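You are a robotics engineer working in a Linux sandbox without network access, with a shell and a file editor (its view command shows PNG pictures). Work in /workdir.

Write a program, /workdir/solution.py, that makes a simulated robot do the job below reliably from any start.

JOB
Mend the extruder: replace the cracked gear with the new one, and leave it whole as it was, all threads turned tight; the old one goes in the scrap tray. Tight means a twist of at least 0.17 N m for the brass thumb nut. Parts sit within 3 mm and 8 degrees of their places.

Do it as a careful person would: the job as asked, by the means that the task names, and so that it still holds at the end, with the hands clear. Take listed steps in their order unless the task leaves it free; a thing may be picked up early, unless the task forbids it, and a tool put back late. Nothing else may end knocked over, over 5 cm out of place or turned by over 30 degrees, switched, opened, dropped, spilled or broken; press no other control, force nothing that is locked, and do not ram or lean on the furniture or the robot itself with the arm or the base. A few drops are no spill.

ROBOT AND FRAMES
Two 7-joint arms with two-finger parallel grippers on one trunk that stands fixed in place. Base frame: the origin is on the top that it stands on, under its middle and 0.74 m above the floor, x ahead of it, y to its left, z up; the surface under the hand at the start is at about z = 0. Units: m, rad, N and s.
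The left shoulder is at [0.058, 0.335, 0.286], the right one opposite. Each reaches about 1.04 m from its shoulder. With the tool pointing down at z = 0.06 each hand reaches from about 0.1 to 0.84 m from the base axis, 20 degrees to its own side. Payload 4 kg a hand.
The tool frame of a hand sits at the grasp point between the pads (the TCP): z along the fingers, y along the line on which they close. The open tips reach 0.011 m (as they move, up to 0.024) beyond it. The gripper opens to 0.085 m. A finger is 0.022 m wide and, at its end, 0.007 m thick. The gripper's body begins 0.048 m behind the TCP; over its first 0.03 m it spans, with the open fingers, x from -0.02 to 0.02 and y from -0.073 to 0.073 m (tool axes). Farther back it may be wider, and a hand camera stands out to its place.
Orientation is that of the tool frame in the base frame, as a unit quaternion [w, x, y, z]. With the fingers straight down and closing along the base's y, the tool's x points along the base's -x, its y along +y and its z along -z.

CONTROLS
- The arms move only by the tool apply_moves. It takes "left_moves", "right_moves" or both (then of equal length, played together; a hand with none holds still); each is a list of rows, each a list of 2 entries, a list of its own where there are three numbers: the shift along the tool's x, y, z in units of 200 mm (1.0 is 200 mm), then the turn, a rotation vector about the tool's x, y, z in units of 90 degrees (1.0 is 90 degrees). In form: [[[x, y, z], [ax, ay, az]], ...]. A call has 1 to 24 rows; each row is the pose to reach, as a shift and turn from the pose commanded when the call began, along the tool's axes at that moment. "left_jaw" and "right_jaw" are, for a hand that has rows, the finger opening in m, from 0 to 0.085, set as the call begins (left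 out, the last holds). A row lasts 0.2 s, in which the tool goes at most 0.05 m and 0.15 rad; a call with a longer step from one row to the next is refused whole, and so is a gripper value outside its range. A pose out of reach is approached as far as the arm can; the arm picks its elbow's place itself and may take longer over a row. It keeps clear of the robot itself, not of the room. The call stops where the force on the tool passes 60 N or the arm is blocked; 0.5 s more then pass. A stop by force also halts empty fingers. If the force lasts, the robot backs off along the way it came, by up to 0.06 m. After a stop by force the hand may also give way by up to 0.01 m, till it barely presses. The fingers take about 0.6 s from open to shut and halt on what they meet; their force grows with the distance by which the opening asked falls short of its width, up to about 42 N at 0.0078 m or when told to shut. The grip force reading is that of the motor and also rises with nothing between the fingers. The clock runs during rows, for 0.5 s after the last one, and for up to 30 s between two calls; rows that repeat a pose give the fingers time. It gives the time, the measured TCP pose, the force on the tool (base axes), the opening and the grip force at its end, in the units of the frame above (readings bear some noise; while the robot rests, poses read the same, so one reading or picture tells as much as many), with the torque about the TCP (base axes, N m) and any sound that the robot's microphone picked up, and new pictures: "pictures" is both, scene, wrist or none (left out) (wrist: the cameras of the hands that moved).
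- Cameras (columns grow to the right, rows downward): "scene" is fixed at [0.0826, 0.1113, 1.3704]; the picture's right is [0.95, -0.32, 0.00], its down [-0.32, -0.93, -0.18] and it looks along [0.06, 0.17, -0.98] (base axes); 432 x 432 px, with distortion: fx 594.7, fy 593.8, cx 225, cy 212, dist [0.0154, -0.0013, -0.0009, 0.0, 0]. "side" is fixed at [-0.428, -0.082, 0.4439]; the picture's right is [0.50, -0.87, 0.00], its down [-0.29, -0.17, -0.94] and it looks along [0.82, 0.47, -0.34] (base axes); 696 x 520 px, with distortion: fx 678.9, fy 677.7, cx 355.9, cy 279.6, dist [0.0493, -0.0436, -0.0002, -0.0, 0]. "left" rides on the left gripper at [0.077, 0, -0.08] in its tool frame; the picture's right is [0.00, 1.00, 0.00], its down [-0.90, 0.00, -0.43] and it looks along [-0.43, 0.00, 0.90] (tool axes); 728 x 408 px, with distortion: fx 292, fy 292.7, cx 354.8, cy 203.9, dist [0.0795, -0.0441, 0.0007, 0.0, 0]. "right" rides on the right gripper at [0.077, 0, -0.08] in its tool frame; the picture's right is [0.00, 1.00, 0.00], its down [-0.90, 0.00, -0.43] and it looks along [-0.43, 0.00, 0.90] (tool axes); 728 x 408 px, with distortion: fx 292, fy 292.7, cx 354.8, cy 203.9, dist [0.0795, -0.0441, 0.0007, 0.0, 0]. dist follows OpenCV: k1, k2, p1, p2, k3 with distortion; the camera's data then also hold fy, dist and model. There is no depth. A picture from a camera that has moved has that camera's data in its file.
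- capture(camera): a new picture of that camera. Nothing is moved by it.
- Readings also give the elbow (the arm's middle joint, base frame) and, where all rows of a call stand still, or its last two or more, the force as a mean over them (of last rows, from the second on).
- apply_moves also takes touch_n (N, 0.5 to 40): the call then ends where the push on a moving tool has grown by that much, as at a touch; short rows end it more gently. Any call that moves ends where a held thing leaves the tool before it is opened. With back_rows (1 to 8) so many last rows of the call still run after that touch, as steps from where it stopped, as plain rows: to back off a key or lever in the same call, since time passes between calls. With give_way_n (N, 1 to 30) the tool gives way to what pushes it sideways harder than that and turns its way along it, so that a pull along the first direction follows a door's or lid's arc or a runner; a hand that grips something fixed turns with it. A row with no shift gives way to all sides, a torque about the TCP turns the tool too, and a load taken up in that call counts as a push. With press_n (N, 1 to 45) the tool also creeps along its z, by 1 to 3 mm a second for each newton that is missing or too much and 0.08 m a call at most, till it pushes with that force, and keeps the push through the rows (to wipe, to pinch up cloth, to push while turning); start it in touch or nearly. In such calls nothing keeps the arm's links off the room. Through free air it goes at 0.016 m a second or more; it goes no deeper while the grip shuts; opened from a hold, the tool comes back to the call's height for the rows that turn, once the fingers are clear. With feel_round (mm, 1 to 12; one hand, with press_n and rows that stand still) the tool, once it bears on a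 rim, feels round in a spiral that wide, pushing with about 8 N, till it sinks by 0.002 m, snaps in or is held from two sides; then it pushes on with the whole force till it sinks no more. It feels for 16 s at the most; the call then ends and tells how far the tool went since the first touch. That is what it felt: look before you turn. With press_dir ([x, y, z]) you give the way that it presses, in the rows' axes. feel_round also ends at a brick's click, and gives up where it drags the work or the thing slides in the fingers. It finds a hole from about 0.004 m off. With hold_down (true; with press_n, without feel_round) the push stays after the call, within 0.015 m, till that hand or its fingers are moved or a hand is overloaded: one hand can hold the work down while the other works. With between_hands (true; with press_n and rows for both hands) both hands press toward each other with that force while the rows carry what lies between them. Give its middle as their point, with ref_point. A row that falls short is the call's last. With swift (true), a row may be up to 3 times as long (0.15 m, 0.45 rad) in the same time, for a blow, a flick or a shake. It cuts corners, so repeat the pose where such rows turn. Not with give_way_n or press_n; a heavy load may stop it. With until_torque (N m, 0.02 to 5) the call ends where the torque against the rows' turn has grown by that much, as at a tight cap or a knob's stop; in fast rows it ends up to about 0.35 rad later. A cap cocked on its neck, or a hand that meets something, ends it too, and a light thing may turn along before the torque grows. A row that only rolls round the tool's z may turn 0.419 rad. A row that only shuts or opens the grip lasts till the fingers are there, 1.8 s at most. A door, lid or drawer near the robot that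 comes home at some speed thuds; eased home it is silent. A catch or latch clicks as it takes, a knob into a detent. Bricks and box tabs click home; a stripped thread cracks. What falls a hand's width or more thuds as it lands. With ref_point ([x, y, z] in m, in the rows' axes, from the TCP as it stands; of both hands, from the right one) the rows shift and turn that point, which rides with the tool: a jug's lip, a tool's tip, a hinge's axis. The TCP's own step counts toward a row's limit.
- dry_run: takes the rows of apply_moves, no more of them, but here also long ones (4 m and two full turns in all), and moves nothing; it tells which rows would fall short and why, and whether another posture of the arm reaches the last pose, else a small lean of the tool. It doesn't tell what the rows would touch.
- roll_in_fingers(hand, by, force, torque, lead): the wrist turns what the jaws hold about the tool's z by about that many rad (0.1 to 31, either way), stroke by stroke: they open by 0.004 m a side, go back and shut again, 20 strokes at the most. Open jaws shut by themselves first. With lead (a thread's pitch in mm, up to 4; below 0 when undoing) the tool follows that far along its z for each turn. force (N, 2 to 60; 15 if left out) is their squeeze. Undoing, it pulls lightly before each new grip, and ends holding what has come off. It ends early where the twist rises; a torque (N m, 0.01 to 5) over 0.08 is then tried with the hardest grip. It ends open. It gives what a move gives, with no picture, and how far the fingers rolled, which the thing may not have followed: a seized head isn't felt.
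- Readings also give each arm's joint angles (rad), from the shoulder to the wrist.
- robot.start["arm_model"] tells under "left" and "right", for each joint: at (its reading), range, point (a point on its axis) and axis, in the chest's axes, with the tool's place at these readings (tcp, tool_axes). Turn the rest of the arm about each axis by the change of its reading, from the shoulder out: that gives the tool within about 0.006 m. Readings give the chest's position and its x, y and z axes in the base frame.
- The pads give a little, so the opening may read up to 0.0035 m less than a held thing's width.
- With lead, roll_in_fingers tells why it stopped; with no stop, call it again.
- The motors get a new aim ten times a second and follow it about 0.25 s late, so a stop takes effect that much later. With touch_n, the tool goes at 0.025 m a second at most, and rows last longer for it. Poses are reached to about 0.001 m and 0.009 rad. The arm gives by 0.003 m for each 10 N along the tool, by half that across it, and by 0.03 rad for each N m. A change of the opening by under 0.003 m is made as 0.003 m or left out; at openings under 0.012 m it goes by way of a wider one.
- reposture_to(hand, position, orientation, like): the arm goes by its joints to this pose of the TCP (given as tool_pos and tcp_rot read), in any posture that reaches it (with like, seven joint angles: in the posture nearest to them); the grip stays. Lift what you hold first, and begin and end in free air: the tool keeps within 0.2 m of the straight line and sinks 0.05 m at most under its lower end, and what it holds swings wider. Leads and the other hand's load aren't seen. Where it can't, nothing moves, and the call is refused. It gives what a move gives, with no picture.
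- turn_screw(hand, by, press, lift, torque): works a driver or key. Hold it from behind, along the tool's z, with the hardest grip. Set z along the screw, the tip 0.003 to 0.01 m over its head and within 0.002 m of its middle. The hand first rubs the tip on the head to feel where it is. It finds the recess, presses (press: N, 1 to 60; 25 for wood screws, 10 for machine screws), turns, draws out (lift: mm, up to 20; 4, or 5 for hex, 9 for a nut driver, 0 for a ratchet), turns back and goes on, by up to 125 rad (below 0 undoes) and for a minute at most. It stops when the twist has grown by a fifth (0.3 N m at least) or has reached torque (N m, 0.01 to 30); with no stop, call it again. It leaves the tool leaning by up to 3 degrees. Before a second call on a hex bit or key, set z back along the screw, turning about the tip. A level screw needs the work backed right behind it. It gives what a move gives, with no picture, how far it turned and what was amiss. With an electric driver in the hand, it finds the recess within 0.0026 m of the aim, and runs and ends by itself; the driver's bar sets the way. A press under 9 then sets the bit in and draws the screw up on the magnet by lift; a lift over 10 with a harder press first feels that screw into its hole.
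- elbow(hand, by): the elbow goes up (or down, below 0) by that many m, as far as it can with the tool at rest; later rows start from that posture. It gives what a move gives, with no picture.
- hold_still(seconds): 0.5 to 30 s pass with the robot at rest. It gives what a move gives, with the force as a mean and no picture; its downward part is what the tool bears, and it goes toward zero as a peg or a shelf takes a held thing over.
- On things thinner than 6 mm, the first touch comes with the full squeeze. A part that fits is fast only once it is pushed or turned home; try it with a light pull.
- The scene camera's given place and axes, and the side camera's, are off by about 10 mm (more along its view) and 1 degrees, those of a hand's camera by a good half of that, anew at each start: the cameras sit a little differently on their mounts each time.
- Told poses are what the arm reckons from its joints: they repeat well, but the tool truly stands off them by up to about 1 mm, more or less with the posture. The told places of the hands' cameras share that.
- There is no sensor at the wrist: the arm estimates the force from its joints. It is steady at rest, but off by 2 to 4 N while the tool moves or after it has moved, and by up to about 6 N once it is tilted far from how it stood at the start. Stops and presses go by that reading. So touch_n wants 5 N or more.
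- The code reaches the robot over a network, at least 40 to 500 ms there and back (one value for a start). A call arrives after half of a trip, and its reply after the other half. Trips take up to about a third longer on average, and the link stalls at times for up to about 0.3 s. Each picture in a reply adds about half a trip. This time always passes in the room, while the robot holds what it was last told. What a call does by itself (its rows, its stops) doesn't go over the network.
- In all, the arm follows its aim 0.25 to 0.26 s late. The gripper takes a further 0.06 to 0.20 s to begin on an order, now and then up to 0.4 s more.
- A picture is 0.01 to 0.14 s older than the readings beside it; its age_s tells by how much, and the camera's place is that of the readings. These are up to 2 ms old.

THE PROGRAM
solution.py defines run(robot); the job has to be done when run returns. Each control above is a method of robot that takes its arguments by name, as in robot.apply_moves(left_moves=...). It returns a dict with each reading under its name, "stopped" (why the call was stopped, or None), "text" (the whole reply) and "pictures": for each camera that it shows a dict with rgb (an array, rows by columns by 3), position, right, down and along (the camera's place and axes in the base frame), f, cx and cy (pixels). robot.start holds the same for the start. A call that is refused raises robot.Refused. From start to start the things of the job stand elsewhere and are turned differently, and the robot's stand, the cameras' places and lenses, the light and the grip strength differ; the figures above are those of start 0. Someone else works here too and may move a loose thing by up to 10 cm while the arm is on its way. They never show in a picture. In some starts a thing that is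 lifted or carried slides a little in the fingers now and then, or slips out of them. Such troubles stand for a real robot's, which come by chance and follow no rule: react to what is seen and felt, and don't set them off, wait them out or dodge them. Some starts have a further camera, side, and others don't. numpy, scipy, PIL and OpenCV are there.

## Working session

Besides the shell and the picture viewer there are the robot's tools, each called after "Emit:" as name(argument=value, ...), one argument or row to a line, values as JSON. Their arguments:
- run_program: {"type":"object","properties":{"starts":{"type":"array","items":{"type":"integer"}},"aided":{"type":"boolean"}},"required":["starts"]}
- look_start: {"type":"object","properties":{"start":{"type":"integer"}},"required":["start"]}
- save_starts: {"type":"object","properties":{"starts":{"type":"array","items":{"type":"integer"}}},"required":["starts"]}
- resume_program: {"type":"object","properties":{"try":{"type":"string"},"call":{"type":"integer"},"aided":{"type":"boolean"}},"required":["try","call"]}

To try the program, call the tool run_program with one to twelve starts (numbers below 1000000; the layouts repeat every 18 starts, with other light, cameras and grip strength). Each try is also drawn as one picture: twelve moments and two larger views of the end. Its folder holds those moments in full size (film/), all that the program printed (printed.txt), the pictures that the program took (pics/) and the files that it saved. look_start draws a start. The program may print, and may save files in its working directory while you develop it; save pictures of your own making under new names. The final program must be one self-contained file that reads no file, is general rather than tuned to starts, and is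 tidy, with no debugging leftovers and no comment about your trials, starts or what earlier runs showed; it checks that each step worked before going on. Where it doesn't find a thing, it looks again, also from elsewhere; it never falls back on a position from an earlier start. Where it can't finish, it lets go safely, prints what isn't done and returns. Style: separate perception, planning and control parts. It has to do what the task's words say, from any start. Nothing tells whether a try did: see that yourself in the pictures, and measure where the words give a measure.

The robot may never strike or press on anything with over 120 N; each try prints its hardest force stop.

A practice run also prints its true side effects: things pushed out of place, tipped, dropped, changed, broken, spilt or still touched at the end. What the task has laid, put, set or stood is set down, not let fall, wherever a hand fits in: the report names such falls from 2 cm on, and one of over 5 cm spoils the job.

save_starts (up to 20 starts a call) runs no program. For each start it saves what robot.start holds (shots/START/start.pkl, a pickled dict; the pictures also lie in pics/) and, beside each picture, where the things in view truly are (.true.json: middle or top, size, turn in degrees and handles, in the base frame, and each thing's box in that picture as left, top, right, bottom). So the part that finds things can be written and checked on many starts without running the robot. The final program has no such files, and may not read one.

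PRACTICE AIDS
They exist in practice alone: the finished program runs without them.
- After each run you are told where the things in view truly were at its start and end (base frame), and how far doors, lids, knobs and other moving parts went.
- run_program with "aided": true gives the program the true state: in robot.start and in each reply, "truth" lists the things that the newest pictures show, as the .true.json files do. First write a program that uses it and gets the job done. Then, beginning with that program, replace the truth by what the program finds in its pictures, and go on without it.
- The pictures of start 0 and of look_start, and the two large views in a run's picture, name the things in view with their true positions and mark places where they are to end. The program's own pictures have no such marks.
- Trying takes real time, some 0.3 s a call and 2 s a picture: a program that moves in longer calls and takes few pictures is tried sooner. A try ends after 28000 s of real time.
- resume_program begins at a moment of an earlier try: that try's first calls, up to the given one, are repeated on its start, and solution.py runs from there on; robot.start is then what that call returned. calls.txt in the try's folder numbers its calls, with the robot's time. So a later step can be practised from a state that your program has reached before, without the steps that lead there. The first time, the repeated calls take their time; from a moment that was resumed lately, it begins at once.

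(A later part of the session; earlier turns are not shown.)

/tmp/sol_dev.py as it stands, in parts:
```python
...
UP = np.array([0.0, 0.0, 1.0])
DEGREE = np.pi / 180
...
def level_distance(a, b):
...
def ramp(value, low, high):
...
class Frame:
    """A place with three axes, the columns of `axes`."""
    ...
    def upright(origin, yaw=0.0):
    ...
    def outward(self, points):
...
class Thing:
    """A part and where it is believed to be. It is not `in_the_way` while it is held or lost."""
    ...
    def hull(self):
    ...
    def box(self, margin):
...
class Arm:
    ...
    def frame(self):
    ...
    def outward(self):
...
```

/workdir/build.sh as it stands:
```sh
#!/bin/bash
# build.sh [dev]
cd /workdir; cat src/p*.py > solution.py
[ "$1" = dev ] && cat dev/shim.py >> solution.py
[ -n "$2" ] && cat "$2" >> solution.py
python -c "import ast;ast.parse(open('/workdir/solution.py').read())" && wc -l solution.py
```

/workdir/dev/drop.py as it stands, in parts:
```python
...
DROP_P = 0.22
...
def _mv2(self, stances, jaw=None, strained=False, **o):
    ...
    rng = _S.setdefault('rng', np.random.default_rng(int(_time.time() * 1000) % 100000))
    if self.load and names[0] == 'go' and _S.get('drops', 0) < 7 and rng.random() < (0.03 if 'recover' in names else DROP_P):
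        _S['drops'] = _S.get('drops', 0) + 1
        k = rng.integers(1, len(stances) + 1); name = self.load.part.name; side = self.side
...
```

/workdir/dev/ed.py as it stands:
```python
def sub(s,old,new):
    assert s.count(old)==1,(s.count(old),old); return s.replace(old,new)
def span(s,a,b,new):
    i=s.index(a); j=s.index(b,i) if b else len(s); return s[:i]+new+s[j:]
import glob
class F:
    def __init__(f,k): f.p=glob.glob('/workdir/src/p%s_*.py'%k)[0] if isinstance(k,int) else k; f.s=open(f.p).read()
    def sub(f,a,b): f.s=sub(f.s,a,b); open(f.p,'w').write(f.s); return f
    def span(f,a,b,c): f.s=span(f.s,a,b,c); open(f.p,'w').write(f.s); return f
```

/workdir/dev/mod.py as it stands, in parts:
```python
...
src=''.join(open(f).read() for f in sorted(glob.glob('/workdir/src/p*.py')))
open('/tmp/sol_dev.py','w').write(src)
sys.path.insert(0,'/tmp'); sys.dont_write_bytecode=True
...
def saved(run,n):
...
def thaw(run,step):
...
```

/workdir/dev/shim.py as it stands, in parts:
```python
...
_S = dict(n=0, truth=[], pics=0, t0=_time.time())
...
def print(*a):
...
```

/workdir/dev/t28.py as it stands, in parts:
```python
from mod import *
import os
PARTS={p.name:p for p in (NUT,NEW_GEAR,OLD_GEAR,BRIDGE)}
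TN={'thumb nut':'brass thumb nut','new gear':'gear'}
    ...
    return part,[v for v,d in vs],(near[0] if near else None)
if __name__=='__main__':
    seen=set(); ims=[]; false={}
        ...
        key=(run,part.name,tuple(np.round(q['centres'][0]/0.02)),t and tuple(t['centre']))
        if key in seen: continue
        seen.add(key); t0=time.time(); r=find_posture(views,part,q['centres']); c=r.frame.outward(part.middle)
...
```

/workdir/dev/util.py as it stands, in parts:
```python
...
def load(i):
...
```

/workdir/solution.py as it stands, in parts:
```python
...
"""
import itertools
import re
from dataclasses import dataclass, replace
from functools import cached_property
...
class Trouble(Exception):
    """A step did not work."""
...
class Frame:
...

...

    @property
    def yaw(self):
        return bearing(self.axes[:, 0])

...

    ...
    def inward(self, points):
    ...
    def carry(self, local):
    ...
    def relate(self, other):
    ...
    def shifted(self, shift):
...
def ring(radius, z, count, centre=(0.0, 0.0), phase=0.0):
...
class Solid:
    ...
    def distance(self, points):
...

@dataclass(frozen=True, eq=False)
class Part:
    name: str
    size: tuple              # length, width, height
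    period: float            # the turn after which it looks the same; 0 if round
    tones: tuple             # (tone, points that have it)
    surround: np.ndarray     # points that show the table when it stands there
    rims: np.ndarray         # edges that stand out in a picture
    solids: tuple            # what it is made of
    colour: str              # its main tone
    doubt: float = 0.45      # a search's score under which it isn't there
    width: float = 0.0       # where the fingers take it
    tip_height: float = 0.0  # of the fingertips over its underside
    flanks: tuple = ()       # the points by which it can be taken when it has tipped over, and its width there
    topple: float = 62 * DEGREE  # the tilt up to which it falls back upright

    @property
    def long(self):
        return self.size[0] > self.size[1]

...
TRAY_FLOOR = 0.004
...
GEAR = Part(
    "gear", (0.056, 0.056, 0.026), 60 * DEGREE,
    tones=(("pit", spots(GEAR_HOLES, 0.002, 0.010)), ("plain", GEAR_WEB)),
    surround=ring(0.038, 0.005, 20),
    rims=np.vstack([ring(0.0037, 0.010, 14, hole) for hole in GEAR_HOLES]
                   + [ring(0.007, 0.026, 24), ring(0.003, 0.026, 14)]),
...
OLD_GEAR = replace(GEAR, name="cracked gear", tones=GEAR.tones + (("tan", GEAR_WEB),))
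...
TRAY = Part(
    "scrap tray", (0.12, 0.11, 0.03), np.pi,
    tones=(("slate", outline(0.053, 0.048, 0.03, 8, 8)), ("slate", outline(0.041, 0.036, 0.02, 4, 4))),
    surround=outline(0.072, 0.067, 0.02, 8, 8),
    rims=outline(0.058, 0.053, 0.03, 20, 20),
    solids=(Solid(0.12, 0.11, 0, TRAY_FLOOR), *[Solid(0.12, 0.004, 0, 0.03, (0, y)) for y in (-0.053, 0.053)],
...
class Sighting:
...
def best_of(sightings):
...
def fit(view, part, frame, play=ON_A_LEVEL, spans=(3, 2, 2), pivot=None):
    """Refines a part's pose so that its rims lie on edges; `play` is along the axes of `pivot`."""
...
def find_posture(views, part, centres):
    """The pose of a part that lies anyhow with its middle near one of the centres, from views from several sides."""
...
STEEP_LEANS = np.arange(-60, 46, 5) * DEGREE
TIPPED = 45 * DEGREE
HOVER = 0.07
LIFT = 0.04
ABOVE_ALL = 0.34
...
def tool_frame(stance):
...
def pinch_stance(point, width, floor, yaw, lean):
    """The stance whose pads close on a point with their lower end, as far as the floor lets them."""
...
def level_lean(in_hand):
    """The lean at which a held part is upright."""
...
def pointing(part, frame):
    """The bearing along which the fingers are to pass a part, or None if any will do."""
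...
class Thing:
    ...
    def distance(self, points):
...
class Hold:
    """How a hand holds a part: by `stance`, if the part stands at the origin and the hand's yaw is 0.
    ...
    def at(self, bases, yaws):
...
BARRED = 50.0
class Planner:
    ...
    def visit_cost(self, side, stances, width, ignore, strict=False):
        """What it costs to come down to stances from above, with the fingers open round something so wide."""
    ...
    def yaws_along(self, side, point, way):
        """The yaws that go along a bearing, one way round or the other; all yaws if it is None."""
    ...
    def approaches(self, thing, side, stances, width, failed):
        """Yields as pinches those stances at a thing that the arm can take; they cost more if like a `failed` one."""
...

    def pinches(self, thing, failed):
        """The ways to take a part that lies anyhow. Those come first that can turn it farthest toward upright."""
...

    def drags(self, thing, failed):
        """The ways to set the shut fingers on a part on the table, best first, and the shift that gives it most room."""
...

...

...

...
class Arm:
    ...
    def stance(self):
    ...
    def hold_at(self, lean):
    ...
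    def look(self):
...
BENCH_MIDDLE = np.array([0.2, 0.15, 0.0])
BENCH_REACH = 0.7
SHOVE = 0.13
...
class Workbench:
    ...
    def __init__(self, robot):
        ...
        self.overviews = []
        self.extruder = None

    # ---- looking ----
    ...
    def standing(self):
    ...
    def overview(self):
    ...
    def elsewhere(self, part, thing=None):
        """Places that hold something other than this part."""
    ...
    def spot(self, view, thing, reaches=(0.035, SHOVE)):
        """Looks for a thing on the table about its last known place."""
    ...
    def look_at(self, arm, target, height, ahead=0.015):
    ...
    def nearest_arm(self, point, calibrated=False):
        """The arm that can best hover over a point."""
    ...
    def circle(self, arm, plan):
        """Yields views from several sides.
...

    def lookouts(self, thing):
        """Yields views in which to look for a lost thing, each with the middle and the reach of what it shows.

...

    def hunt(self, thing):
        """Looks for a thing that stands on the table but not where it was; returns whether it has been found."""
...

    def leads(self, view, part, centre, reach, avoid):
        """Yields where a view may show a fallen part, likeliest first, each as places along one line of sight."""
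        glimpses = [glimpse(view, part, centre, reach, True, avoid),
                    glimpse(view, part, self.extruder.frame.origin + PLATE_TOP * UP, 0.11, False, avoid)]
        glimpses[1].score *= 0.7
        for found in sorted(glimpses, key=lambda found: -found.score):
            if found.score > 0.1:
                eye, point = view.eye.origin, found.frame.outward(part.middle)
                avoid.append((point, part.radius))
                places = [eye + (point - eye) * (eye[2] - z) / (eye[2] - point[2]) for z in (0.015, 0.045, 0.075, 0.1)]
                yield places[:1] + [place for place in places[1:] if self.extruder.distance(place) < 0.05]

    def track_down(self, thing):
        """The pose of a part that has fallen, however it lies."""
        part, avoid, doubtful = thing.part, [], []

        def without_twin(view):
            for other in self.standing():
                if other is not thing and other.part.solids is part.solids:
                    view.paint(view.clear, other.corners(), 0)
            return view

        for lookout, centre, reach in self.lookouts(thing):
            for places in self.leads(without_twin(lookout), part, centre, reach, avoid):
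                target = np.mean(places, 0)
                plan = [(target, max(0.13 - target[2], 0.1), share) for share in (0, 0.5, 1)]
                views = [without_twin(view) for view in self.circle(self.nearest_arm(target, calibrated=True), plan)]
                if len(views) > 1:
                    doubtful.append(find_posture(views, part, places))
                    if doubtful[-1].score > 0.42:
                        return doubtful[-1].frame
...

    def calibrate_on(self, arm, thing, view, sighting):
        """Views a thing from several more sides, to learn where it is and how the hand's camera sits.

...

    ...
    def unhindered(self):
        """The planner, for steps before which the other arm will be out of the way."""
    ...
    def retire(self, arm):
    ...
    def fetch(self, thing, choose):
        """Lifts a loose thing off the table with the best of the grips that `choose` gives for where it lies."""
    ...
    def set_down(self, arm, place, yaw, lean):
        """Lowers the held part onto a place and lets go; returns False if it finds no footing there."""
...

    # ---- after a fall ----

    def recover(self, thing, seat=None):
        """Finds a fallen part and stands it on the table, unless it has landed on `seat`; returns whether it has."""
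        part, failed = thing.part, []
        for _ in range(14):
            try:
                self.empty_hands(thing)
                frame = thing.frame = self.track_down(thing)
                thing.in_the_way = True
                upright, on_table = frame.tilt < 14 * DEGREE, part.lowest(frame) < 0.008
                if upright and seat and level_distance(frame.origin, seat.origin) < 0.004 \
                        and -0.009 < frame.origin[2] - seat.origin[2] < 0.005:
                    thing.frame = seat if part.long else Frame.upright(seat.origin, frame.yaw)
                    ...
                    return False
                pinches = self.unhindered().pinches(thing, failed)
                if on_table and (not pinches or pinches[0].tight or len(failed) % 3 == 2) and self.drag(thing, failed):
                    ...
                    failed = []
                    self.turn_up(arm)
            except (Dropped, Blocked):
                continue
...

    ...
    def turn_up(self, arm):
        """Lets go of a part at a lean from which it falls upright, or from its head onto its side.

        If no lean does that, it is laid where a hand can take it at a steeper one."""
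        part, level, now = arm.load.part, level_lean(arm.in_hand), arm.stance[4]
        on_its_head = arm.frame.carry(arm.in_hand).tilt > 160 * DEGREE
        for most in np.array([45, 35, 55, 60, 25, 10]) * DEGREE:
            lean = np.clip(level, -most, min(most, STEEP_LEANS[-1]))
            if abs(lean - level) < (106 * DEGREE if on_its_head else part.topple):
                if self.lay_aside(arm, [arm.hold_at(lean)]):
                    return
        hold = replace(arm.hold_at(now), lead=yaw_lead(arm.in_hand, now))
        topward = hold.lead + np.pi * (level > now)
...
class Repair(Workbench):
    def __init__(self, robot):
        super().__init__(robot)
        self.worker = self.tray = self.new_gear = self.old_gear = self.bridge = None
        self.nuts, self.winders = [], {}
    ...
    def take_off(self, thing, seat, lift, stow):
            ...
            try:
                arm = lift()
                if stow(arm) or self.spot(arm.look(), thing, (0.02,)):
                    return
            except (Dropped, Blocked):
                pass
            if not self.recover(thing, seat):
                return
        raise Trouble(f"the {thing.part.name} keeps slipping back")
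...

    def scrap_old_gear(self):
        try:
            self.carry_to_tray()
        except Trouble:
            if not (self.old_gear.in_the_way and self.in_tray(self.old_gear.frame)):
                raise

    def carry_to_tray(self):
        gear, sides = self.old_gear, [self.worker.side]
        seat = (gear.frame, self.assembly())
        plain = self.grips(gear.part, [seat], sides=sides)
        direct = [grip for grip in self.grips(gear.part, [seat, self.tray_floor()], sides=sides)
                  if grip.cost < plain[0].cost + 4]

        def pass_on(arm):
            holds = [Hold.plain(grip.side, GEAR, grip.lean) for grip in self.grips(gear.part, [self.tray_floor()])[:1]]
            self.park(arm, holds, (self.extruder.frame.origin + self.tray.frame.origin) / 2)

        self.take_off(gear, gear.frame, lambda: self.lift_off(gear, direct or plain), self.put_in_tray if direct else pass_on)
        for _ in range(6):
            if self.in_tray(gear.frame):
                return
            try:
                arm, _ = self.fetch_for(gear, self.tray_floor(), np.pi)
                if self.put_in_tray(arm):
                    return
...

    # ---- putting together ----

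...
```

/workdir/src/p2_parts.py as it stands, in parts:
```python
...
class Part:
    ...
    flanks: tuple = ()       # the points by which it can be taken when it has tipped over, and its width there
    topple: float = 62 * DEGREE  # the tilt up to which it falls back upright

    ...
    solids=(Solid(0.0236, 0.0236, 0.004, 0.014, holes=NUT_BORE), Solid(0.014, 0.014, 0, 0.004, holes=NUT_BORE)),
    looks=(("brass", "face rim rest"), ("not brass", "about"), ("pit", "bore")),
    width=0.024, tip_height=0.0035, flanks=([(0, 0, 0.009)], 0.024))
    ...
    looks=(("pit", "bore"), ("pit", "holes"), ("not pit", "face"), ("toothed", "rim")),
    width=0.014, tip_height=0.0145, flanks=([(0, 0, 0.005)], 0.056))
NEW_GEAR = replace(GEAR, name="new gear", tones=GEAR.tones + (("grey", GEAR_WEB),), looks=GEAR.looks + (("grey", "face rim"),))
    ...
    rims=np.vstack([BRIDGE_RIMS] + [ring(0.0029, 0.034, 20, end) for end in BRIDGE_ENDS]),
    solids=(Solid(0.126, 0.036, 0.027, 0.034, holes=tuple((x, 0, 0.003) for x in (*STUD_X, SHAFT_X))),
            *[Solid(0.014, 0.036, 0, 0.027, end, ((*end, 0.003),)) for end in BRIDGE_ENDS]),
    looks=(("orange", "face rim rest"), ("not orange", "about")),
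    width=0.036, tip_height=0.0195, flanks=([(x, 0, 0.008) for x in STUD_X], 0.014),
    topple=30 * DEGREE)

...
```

View /workdir/pics/m1.png

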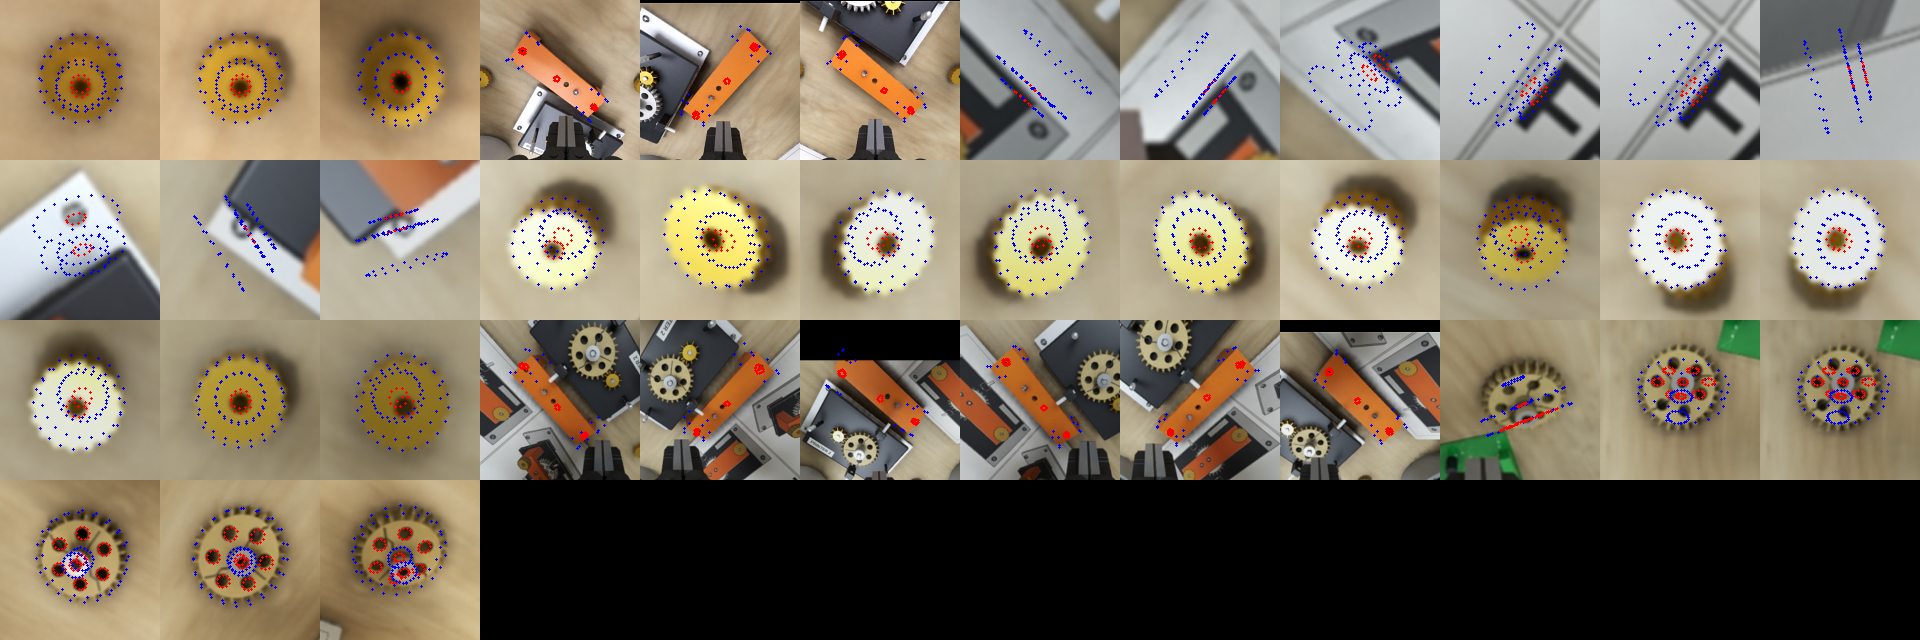

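```bash
cd /workdir; sed -n '/^class Patch/,/^class Calibration/p' src/p3_perception.py | tail -62
```

```text
        sketch[(sketch == 0) & (cv2.dilate(sketch, disc(11)) > 0)] = self.ZONES["about"]
        return sketch

    def evidence(self, frame):
        """For each of the part's looks its area in this pose, and how much of that fits at each shift across the view."""
        sketch = self.sketch(frame)
        masks = [sieve[sketch] for sieve in self.sieves]
        return [mask.sum() for mask in masks], [cv2.matchTemplate(*pair, cv2.TM_CCORR) for pair in zip(self.layers, masks)]


def all_postures(part):
    """Axes spread over all the ways in which a part can lie."""
    postures = []
    for tilt in np.arange(0, 181, 18) * DEGREE:
        for side in np.linspace(0, FULL_TURN, int(20 * abs(np.sin(tilt))) + 1, endpoint=False):
            postures += [turn(tilt * heading(side)) @ turn_z(spin)
                         for spin in np.arange(0, min(part.period, np.pi) or 0.1, 15 * DEGREE)]
    return postures


def pose_rater(views, part, centre, extent, step):
    """A function that finds the best place for a part with given axes, its middle within `extent` of `centre`."""
    shifts = lattice(*[np.arange(-round(half / step), round(half / step) + 1) * step for half in extent])
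    shifts = shifts.reshape(-1, shifts.shape[2], 3)
    patches = [Patch(view, part, centre, np.linalg.norm(extent)) for view in views]
    offsets = [(patch.cells(centre + shifts) + patch.play).astype(np.float32) for patch in patches]

    def rate(axes):
        frame = Frame(centre - axes @ part.middle, axes)
        area = np.full(len(part.looks), 10.0)
        fitting = 0.6 * area[:, None, None]
        for patch, offset in zip(patches, offsets):
            areas, fits = patch.evidence(frame)
            area, fitting = area + areas, fitting + [View.read(each, offset) for each in fits]
        scores = np.prod(fitting / area[:, None, None], 0) * ramp(part.lowest(frame) + shifts[0, :, 2], -0.02, -0.002)
        best = np.unravel_index(scores.argmax(), scores.shape)
        return Sighting(frame.shifted(shifts[best]), float(scores[best]))

    return rate


def find_posture(views, part, centres):
    """The pose of a part that lies anyhow with its middle near one of the centres, from views from several sides."""
    postures, rough = all_postures(part), []
    for centre in centres:
        rate = pose_rater(views, part, centre, (0.03, 0.03, 0.016), 0.002)
        rough += [rate(axes) for axes in postures]
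    rough.sort(key=lambda sighting: -sighting.score)
    refined = []
    while rough and len(refined) < 5:
        frame = rough[0].frame
        rough = [other for other in rough if frame.relate(other.frame).tilt > 40 * DEGREE]
        rate = pose_rater(views, part, frame.outward(part.middle), (0.005,) * 3, 0.0005)
        best = rate(frame.axes)
        for step in np.array([8, 8, 4, 4, 2, 2]) * DEGREE:
            best = best_of(rate(turn(step * np.array(change)) @ best.frame.axes)
                           for change in itertools.product((0, -1, 1), repeat=3))
        refined.append(best)
    return best_of(refined)


class Calibration:
```

```bash
cd /workdir && python - <<'E'
import sys; sys.path.insert(0,'dev')
from ed import *
F(2).sub('''    topple: float''','''    rests: tuple = (0, np.pi)    # the tilts at which it lies still on the table
    topple: float''').sub('''looks=(("brass", "face rim rest"), ("not brass", "about"), ("pit", "bore")),''','''looks=(("brass", "face rim rest"), ("not grey", "rim"), ("not brass", "about"), ("pit", "bore")),''').sub('flanks=([(0, 0, 0.005)], 0.056))','flanks=([(0, 0, 0.005)], 0.056), rests=(0, 143 * DEGREE, np.pi))').sub('''holes=tuple((x, 0, 0.003) for x in (*STUD_X, SHAFT_X))),''','''holes=tuple((*end, 0.003) for end in BRIDGE_ENDS)),''').sub('''    topple=30 * DEGREE)''','''    rests=(0, np.pi / 2, np.pi), topple=30 * DEGREE)''')
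F(3).sub('''        scores = np.prod(fitting / area[:, None, None], 0) * ramp(part.lowest(frame) + shifts[0, :, 2], -0.02, -0.002)
''','''        lowest = part.lowest(frame) + shifts[0, :, 2]
        at_rest = ramp(np.abs(frame.tilt - np.array(part.rests)).min(), 25 * DEGREE, 0) * ramp(np.abs(lowest), 0.01, 0)
        scores = np.prod(fitting / area[:, None, None], 0) * ramp(lowest, -0.02, -0.002) * (1 + 0.25 * at_rest)
''')
F('dev/t28.py').sub("        if key in seen: continue","        if key in seen or (not t and 'gear' in part.name and 'all' not in sys.argv): continue")
E
cd dev && (python t28.py nut gear > /tmp/a.txt 2>&1 &) ; python t28.py bridge; sleep 20; cat /tmp/a.txt
```

```text
025_start16 187 idler bridge 0.96 tilt 0/0 err [-0.6 -0.1  0. ] z 17 21.0s
027_start17 397 idler bridge 1.03 tilt 0/10 err [ 1.7 -1.5 -3. ] z 20 39.5s
027_start17 417 idler bridge 1.00 tilt 0/0 err [-0.3  1.   0. ] z 17 40.8s
027_start17 438 idler bridge 0.97 tilt 0/0 err [-0.6  0.8  0. ] z 17 38.5s
027_start17 460 idler bridge 1.10 tilt 0/0 err [-0.3  1.   0. ] z 17 38.6s
027_start17 485 idler bridge 1.00 tilt 0/0 err [ 0.9 -0.3  0. ] z 17 12.2s
Traceback (most recent call last):
  File "/workdir/dev/t28.py", line 1, in <module>
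    from mod import *
  File "/workdir/dev/mod.py", line 16, in <module>
    CAM_IN_TOOL=Frame(np.array([0.077,0,-0.08]),np.array([[0,1,0],[-0.903,0,-0.429],[-0.429,0,0.903]]).T)
                ^^^^^
NameError: name 'Frame' is not defined
```

```bash
cd /workdir/dev && python - <<'E'
from ed import *
F('mod.py').sub("open('/tmp/sol_dev.py','w').write(src)","import os\nopen('/tmp/sol_dev%d'%os.getpid(),'w').write(src); os.replace('/tmp/sol_dev%d'%os.getpid(),'/tmp/sol_dev.py')")
E
(python t28.py nut > /tmp/a.txt 2>&1 &) ; python t28.py gear; cat /tmp/a.txt
```

```text
027_start10 201 cracked gear 0.65 tilt 173/180 err [0.6 0.1 0. ] z 13 7.0s
027_start10 232 cracked gear 0.55 tilt 142/143 err [-0.6  0.3  0. ] z 14 7.0s
027_start10 245 cracked gear 0.50 tilt 139/143 err [0.  1.  0.5] z 14 7.0s
027_start10 310 cracked gear 0.51 tilt 142/143 err [-0.1  0.  -0.5] z 14 7.0s
027_start10 394 cracked gear 0.53 tilt 140/143 err [0.1 0.5 1. ] z 14 6.9s
027_start17 525 cracked gear 0.63 tilt 0/0 err [-0.4  0.8  0. ] z 13 7.0s
027_start17 638 cracked gear 0.54 tilt 0/0 err [-0.1 -0.  -0. ] z 13 6.9s
027_start7 283 cracked gear 0.47 tilt 140/143 err [-1.1  0.3  1. ] z 52 11.2s
027_start7 310 cracked gear 0.61 tilt 141/143 err [-0.3 -0.4  1. ] z 14 7.0s
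027_start7 323 cracked gear 0.62 tilt 140/143 err [-0.8 -1.7  1.5] z 14 6.8s
027_start8 166 cracked gear 0.35 tilt 3/0 err [ 0.2 -0.4  0.5] z 17 6.7s
027_start8 203 cracked gear 0.58 tilt 2/0 err [0.2 0.6 2. ] z 13 6.7s
027_start8 229 cracked gear 0.58 tilt 0/0 err [0.1 0.6 0. ] z 13 6.6s
027_start8 243 cracked gear 0.57 tilt 0/0 err [0.4 0.7 0. ] z 13 6.6s
027_start8 294 cracked gear 0.57 tilt 2/0 err [0. 0. 0.] z 13 6.3s
027_start8 306 cracked gear 0.52 tilt 2/0 err [-0.1  0.4  0.5] z 13 6.5s
027_start8 405 cracked gear 0.59 tilt 0/0 err [0.8 1.  0. ] z 13 6.3s
027_start8 429 cracked gear 0.56 tilt 2/0 err [0.2 1.3 1. ] z 13 6.3s
027_start8 478 cracked gear 0.58 tilt 0/0 err [0.1 0.6 0. ] z 13 6.4s
027_start8 505 cracked gear 0.56 tilt 2/0 err [0.5 0.3 1. ] z 13 6.4s
025_start1 310 thumb nut 0.83 tilt 0/0 err [-0.  -0.1  0. ] z 7 5.6s
027_start17 153 thumb nut 0.68 tilt 0/0 err [-0.2  0.4  0. ] z 7 5.6s
027_start17 242 thumb nut 0.54 tilt 0/0 err [0.  0.3 0. ] z 7 7.5s
027_start17 316 thumb nut 0.73 tilt 2/0 err [0.3 0.5 0.5] z 7 5.4s
027_start17 337 thumb nut 0.70 tilt 2/0 err [-0.1  0.4  0.5] z 7 5.6s
027_start17 365 thumb nut 0.89 tilt 1/0 err [-0.2  0.3  0. ] z 7 5.5s
027_start7 197 thumb nut 0.98 tilt 180/180 err [ 1.2 -0.9  0. ] z 7 5.4s
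027_start7 236 thumb nut 0.96 tilt 0/0 err [ 0.3 -1.   0.5] z 7 5.3s
FALSE thumb nut 5_1/287:0.89 7_17/130:0.20 7_17/140:0.06 7_17/184:0.05 7_17/195:0.19 7_17/265:0.18 7_7/184:0.06
```

```bash
cd /workdir/dev && cat > t29.py <<'E'
from mod import *
import re,os
from t28 import PARTS,TN
def lookouts():
    for p in sorted(glob.glob('/workdir/runs/*/log.txt')):
        run=p.split('/')[3]; L=open(p).read().split('\n'); seen=set()
        for k,l in enumerate(L):
            m=re.match(r'#(\d+) capture (left|right) \S*lookouts',l)
            if not m: continue
            m2=re.match(r'   search (.*) reach',L[k+1])
            if not m2 or m2[1] not in PARTS: continue
            v,d=saved(run,m[1]); part=PARTS[m2[1]]; key=(part.name,tuple(np.round(v.eye.origin/0.03)))
            if key in seen: continue
            seen.add(key)
            ts=[t for t in d['truth'] or [] if t['name']==TN.get(part.name,part.name) and t['centre'][2]<0.07]
            for t in d['truth'] or []:
                if t['name']=='leaflet': v.paint(v.clear,Thing(LEAFLET,Frame.upright(np.array(t['centre'])*[1,1,0],t['yaw']*DEGREE)).hull(),0)
            ts=[t for t in ts if v.sample(np.array([[t['centre']]]))[1].all() and level_distance(t['centre'],v.hand.origin)<0.25]
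            yield run,int(m[1]),part,v,ts
if __name__=='__main__':
    E={}; fs={}
    for run,n,part,v,ts in lookouts():
        if run not in E: E[run]=thaw(run,1).extruder.frame.origin if os.path.exists('/workdir/runs/%s/state1.gz'%run) else None
        if E[run] is None: continue
        out=[]
        for c,r,tb in ((v.hand.origin*[1,1,0],0.27,True),(E[run]+PLATE_TOP*UP,0.11,False)):
            g=glimpse(v,part,c,r,tb,[]); u=v.project(g.frame.outward(part.middle))
            hit=any(np.linalg.norm(u-v.project(np.array(t['centre'])))*v.pixel_size(np.array(t['centre']))<0.025 for t in ts)
            out.append('%.2f%s'%(g.score,'*' if hit else ' '))
        if ts: print(run,n,part.name,*out,[(t['tilt'],t['centre'][2]) for t in ts])
        else: fs.setdefault(part.name,[]).append('/'.join(out).replace(' ',''))
    for k in fs: print(k,*fs[k])
E
python t29.py
```

```text
Traceback (most recent call last):
  File "/workdir/dev/t29.py", line 27, in <module>
    g=glimpse(v,part,c,r,tb,[]); u=v.project(g.frame.outward(part.middle))
  File "/tmp/sol_dev.py", line 602, in glimpse
    tones = tuple(tone for tone in part.tones if tone[0] != "pit") if part.tones[0][0] == part.colour else part.tones
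                                                                                          ^^^^^^^^^^^
AttributeError: 'Part' object has no attribute 'colour'
```

```bash
cd /workdir/dev && python - <<'E'
from ed import *
F(3).span('    tones = tuple(tone for tone in part.tones if tone[0] != "pit")','class Patch','''    points = part.tones[0][1] * [1, 1, 0.7, 1, 1, 1]
    tones = tuple((tone, points) for tone, zones in part.looks if "rim" in zones)
    return search(view, replace(part, tones=tones), centre, reach, on_table, avoid)


''')
E
python t29.py
```

```text
025_start1 307 thumb nut 1.00* 0.18* [(0, 0.007)]
025_start16 184 idler bridge 0.69* 0.90* [(0, 0.017)]
027_start10 197 cracked gear 1.00* 0.32  [(180, 0.013)]
027_start10 229 cracked gear 0.80* 0.42  [(143, 0.014)]
027_start10 242 cracked gear 0.88* 0.50  [(143, 0.014)]
027_start10 255 cracked gear 0.91* 0.39  [(143, 0.014)]
027_start10 268 cracked gear 0.90* 0.50  [(143, 0.014)]
027_start10 321 cracked gear 0.86* 0.50  [(143, 0.014)]
027_start17 150 thumb nut 1.00* 1.00  [(0, 0.007)]
027_start17 181 thumb nut 0.95* 0.33  [(0, 0.007), (0, 0.007)]
027_start17 239 thumb nut 1.00* 0.74* [(0, 0.007), (0, 0.007)]
027_start17 262 thumb nut 1.00* 0.34  [(0, 0.007), (0, 0.007)]
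027_start17 313 thumb nut 1.00* 0.71  [(0, 0.007), (0, 0.007)]
027_start17 334 thumb nut 0.75* 0.34  [(0, 0.007), (0, 0.007)]
027_start17 362 thumb nut 1.00* 0.75  [(0, 0.007)]
027_start17 394 idler bridge 0.32* 0.94* [(10, 0.02)]
027_start17 482 idler bridge 1.00* 0.36  [(0, 0.017)]
027_start17 521 cracked gear 0.92* 0.12  [(0, 0.013)]
027_start7 194 thumb nut 0.79* 0.20* [(0, 0.007), (180, 0.007)]
027_start7 233 thumb nut 1.00* 0.14  [(0, 0.007), (0, 0.007)]
027_start7 280 cracked gear 0.55* 1.00* [(143, 0.052)]
027_start7 307 cracked gear 0.94* 0.12  [(143, 0.014)]
027_start7 320 cracked gear 1.00* 0.48  [(143, 0.014)]
027_start8 163 cracked gear 0.33* 0.12  [(0, 0.017)]
027_start8 200 cracked gear 1.00* 0.43  [(0, 0.013)]
027_start8 226 cracked gear 1.00* 0.12  [(0, 0.013)]
027_start8 291 cracked gear 0.99* 0.12  [(0, 0.013)]
027_start8 303 cracked gear 0.98* 0.36  [(0, 0.013)]
027_start8 351 cracked gear 0.48* 0.51  [(0, 0.013)]
027_start8 376 cracked gear 1.00* 0.26  [(0, 0.013)]
027_start8 402 cracked gear 0.99* 0.42  [(0, 0.013)]
027_start8 444 cracked gear 0.45* 0.44  [(0, 0.013)]
027_start8 473 cracked gear 1.00* 0.43  [(0, 0.013)]
027_start8 502 cracked gear 0.98* 0.38  [(0, 0.013)]
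027_start8 832 cracked gear 1.00* 0.23  [(0, 0.013)]
027_start8 1165 cracked gear 1.00* 0.35  [(0, 0.013)]
027_start8 1258 cracked gear 0.99* 0.41  [(0, 0.013)]
027_start8 1518 cracked gear 1.00* 0.35  [(0, 0.013)]
thumb nut 1.00/0.10 0.05/0.15 0.80/0.70 0.15/0.16
idler bridge 0.30/0.64 0.31/0.64
cracked gear 0.24/0.12 0.34/0.39 0.32/0.42 0.34/0.42 0.42/0.34 0.33/0.38 0.36/0.38 0.30/0.33 0.28/0.33 0.30/0.34 0.33/0.38 0.38/0.38 0.30/0.34 0.37/0.46 0.55/0.43 0.35/0.38 0.40/0.41 0.44/0.35 0.45/0.35 0.27/0.31 0.29/0.12 0.36/0.12 0.41/0.33 0.53/0.47 0.34/0.43 0.33/0.44 0.40/0.50 0.32/0.40 0.27/0.12 0.23/0.12 0.41/0.45 0.33/0.48 0.32/0.48 1.00/0.50 0.33/0.35 0.36/0.55 0.23/0.13 0.31/0.33 0.40/0.50 0.32/0.50 0.36/0.44 0.50/0.45 0.38/0.35 0.34/0.57 0.05/0.12 0.16/0.31 0.47/0.36 0.25/0.33 0.30/0.51 0.82/0.43 0.36/0.39 0.36/0.44 0.30/0.41 0.29/0.50 0.44/0.51 0.79/0.53
```

```bash
cd /workdir && python - <<'E'
import sys; sys.path.insert(0,'dev')
from ed import *
F(2).span('@dataclass(frozen=True, eq=False)\nclass Part','    @property\n    def long','''@dataclass(frozen=True, eq=False)
class Part:
    name: str
    size: tuple                  # length, width, height
    period: float                # the turn after which it looks the same; 0 if round
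    tones: tuple                 # (tone, points that have it) when it stands upright
    surround: np.ndarray         # points that show the table when it stands there
    rims: np.ndarray             # edges that stand out in a picture
    solids: tuple                # what it is made of
    doubt: float = 0.45          # the score of its tones under which it isn't there
    looks: tuple = ()            # (tone, zones that have it) however it lies; see Patch
    sure: float = 0.3            # the score of its looks over which it is there
    width: float = 0.0           # where the fingers take it
    tip_height: float = 0.0      # of the fingertips over its underside
    flanks: tuple = ()           # the points by which it can be taken when it has tipped over, and its width there
    rests: tuple = (0, np.pi / 2, np.pi)  # the tilts at which it lies still on the table
    topple: float = 62 * DEGREE  # the tilt up to which it falls back upright

''').sub('    rests=(0, np.pi / 2, np.pi), topple=30 * DEGREE)','    topple=30 * DEGREE)').sub('''("not orange", "about")),
''','''("not orange", "about")), sure=0.5,
''')
F(4).span('    def pinches(self','    def drags','''    def pinches(self, thing, failed, bound_for=None):
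        """The ways to take a part that lies anyhow, best first.

        The best can lay it in the thing that it is `bound_for`, or else turn it farthest toward upright."""
        part, frame = thing.part, thing.frame
        points, width = part.flanks if frame.tilt > TIPPED else part.handles
        goal = part.rests[1] if frame.tilt > ON_ITS_HEAD else max(frame.tilt - np.pi / 2, 20 * DEGREE)
        found = []
        for side, point in itertools.product(self.shoulders, points):
            place = frame.outward(point)
            yaws = self.yaws_along(side, place, pointing(part, frame))
            stances = np.vstack([pinch_stance(place, width, max(part.lowest(frame), 0), yaws, lean) for lean in STEEP_LEANS])
            for pinch in self.approaches(thing, side, stances, width, failed):
                if bound_for:
                    pinch.cost += min(self.delivery(Hold.plain(side, part, pinch.stance[4]), width, bound_for)[1], 4)
                else:
                    level = level_lean(tool_frame(pinch.stance).relate(frame))
                    tilt = abs(level - np.clip(level, STEEP_LEANS[0], STEEP_LEANS[-1]))
                    pinch.cost += 4 * max(tilt - goal, 0) + 20 * abs(point[0])
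                found.append(pinch)
        return sorted(found, key=lambda pinch: pinch.cost)

    def delivery(self, hold, width, tray, yaw_now=None):
        """The best yaw at which a hold lays its part in a tray, and what that costs."""
        floor = tray.frame.origin + TRAY_FLOOR * UP
        yaws = self.yaws(hold.side, floor)
        costs = self.visit_cost(hold.side, hold.at(floor, yaws), width, [tray])
        costs += 0.1 * np.abs(yaws - (yaws.mean() if yaw_now is None else yaw_now))
        return yaws[costs.argmin()], costs.min()

''').sub('TIPPED = 45 * DEGREE\n','TIPPED = 45 * DEGREE\nON_ITS_HEAD = 160 * DEGREE\n')
F(6).sub('        self.extruder = None\n','        self.extruder = self.tray = None\n').span('    def leads(self','    def calibrate_on','''    def leads(self, view, part, centre, reach, avoid):
        """Yields where a view may show a fallen part, each as a score and places along one line of sight."""
        for weight, *region in ((1.0, centre, reach, True), (0.7, self.extruder.frame.origin + PLATE_TOP * UP, 0.11, False)):
            found = glimpse(view, part, *region, avoid)
            eye, point = view.eye.origin, found.frame.outward(part.middle)
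            places = [eye + (point - eye) * (eye[2] - z) / (eye[2] - point[2]) for z in (0.015, 0.045, 0.075, 0.1)]
            yield weight * found.score, places[:1] + [place for place in places[1:] if self.extruder.distance(place) < 0.05]

    def track_down(self, thing):
        """The pose of a part that has fallen, however it lies."""
        part, leads, followed, doubtful = thing.part, [], [], [Sighting(thing.frame, 0.0)]
        for lookout, centre, reach in self.lookouts(thing):
            leads += self.leads(lookout, part, centre, reach, followed)
            score, places = max(leads, key=lambda lead: lead[0])
            if score < (0.15 if len(leads) + len(followed) > 2 else 0.5):
                continue
            leads = [lead for lead in leads if lead[1] is not places]
            target = np.mean(places, 0)
            plan = [(target, max(0.13 - target[2], 0.1), share) for share in (0, 0.5, 1)]
            views = list(self.circle(self.nearest_arm(target, calibrated=True), plan))
            if len(views) > 1:
                doubtful.append(find_posture([self.without_twins(view, thing) for view in views], part, places))
                if doubtful[-1].score > part.sure:
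                    break
            followed.append((target, part.radius))
        if best_of(doubtful).score < 0.7 * part.sure:
            raise Trouble(f"the {part.name} is nowhere to be seen")
        return best_of(doubtful).frame

''').span('    def lookouts(self','    def hunt','''    def without_twins(self, view, thing):
        """A copy of a view that hides what could be taken for a thing: others of its kind, and the leaflet's pictures."""
        view = copy.copy(view)
        view.clear = view.clear.copy()
        for other in self.standing():
            if other is not thing and other.part.solids in (thing.part.solids, LEAFLET.solids):
                view.paint(view.clear, other.hull(), 0)
        return view

    def lookouts(self, thing):
        """Yields views in which to look for a lost thing, each with the middle and the reach of what it shows.

        They are from over its last place, then from above the whole bench, then from round about."""
        last = thing.frame.origin * [1, 1, 0]
        for view in self.circle(self.nearest_arm(last), [(last, 0.2, 0), (last, 0.2, 1)]):
            yield self.without_twins(view, thing), last, 0.25
        for arm in self.arms.values():
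            self.retire(arm)
        yield self.without_twins(self.overview(), thing), BENCH_MIDDLE, BENCH_REACH
        for place in last + ring(0.22, 0, 6)[:, :3]:
            for view in self.circle(self.nearest_arm(place), [(place, 0.2, 0.5)]):
                yield self.without_twins(view, thing), place, 0.25

''').sub('''    # ---- after a fall ----
''','''    # ---- the scrap tray ----

    def tray_floor(self):
        return self.tray.frame.shifted(TRAY_FLOOR * UP), [self.tray]

    def scrapped(self, thing):
        middle = self.tray.frame.inward(thing.frame.outward(thing.part.middle))
        inside = (np.abs(middle[:2]) < 0.042).all() and thing.part.lowest(thing.frame) < 0.012
        return thing.part is OLD_GEAR and thing.in_the_way and bool(inside)

    def see_tray(self, arm):
        """Measures the tray's place anew; returns the view."""
        for _ in range(4):
            view = self.look_at(arm, self.tray.frame.origin, 0.12 if arm.load else 0.16, ahead=0.045)
            if arm.load:
                view.paint(view.clear, Thing(arm.load.part, arm.frame.carry(arm.in_hand)).box(0.003), 0)
            found = search(view, TRAY, self.tray.frame.origin, SHOVE, avoid=self.elsewhere(TRAY, self.tray))
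            if found.score < 0.4:
                self.hunt(self.tray)
                continue
            before, self.tray.frame = self.tray.frame, fit(view, TRAY, found.frame, spans=(8, 5, 3, 2)).frame
            if level_distance(before.origin, found.frame.origin) < 0.03:
                return view
        raise Trouble("the scrap tray could not be measured")

    def discard(self, arm):
        """Lays the held gear in the tray, or else on the way there; returns whether it is then seen in the tray."""
        gear, hold = arm.load, arm.hold_at(arm.stance[4])
        if self.unhindered().delivery(hold, arm.opening, self.tray)[1] < BARRED / 4:
            with suppress(Blocked):
                self.see_tray(arm)
                yaw, _ = self.planner.delivery(hold, arm.opening, self.tray, arm.stance[3])
                self.set_down(arm, self.tray_floor()[0].origin, yaw, hold.stance[4])
        if arm.load:
            grips = self.grips(gear.part, [self.tray_floor()])
            onward = [Hold.plain(grip.side, gear.part, grip.lean) for grip in grips[:1]]
            midway = (self.extruder.frame.origin + self.tray.frame.origin) / 2
            if not self.lay_aside(arm, [hold, *onward], midway):
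                self.park(arm, near=midway)
            return False
        found = search(self.see_tray(arm), GEAR, self.tray_floor()[0].origin, 0.04, on_table=False)
        if found.score > GEAR.doubt:
            gear.frame = found.frame
        return found.score > GEAR.doubt and self.scrapped(gear)

    # ---- after a fall ----
''').sub('''        """Finds a fallen part and stands it on the table, unless it has landed on `seat`; returns whether it has."""
        part, failed = thing.part, []
''','''        """Finds a fallen part and stands it on the table, unless it has landed on `seat`; returns whether it has.

        The cracked gear is not stood up, but put in the tray as it lies."""
        part, failed = thing.part, []
        scrap = part is OLD_GEAR
''').sub('''                thing.in_the_way = True
                upright''','''                thing.in_the_way = True
                if self.scrapped(thing):
                    return False
                upright''').sub('.pinches(thing, failed)','.pinches(thing, failed, self.tray if scrap else None)').sub('''                    self.turn_up(arm)
''','''                    (self.discard if scrap else self.turn_up)(arm)
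''').span('        """Lets go of a part at a lean from','        hold = replace(arm.hold_at(now)','''        """Lets go of a part at a lean from which it falls upright, or from its head onto its side.

        If no lean does that, it is laid where a hand can take it at a steeper one."""
        part, level, now = arm.load.part, level_lean(arm.in_hand), arm.stance[4]
        goal, slack = (part.rests[1], 16 * DEGREE) if arm.frame.carry(arm.in_hand).tilt > ON_ITS_HEAD else (0, part.topple)
        wanted = level - np.sign(level) * goal
        for most in np.array([45, 35, 55, 60, 25, 10]) * DEGREE:
            lean = np.clip(wanted, -most, min(most, STEEP_LEANS[-1]))
            if abs(lean - wanted) < slack and self.lay_aside(arm, [arm.hold_at(lean)]):
                return
''')
F(1).sub('import itertools\nimport re\n','import copy\nimport itertools\nimport re\nfrom contextlib import suppress\n')
F(7).sub('self.worker = self.tray = self.new_gear','self.worker = self.new_gear').span('    def scrap_old_gear','    # ---- putting together','''    def scrap_old_gear(self):
        gear, sides = self.old_gear, [self.worker.side]
        seat = (gear.frame, self.assembly())
        plain = self.grips(gear.part, [seat], sides=sides)
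        direct = [grip for grip in self.grips(gear.part, [seat, self.tray_floor()], sides=sides)
                  if grip.cost < plain[0].cost + 4]
        self.take_off(gear, gear.frame, lambda: self.lift_off(gear, direct + plain), self.discard)
        for _ in range(6):
            if self.scrapped(gear):
                return
            with suppress(Dropped, Blocked):
                arm, _ = self.fetch(gear, self.scrap_grips)
                if self.scrapped(gear) or (arm and self.discard(arm)):
                    return
            self.recover(gear)
        raise Trouble("the cracked gear is not in the tray")

    def scrap_grips(self):
        """The grips on the cracked gear while it stands on the table; those that reach the tray come first."""
        gear, here = self.old_gear, (self.old_gear.frame, [self.old_gear])
        if self.scrapped(gear):
            return []
        return self.grips(gear.part, [here, self.tray_floor()])[:3] + self.grips(gear.part, [here])

''').sub('''            try:
                arm = lift()
                if stow(arm) or self.spot(arm.look(), thing, (0.02,)):
                    return
            except (Dropped, Blocked):
                pass
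''','''            with suppress(Dropped, Blocked):
                arm = lift()
                if stow(arm) or self.spot(arm.look(), thing, (0.02,)):
                    return
''')
E
./build.sh && python -m pyflakes solution.py 2>&1 | head; cp -r src src_029
```

```text
2421 solution.py
python3.13: No module named pyflakes
```

```bash
cd /workdir && python - <<'E'
import sys; sys.path.insert(0,'dev')
from ed import *
F('dev/drop.py').sub("_S.get('drops', 0) < 7 and","_S.get(self.load.part.name, 0) < 2 and").sub("_S['drops'] = _S.get('drops', 0) + 1","_S[self.load.part.name] = _S.get(self.load.part.name, 0) + 1").sub("else DROP_P)","else DROP_P * (2 if self.load.part is NEW_GEAR else 1))")
E
./build.sh dev dev/drop.py
```

```text
2602 solution.py
```

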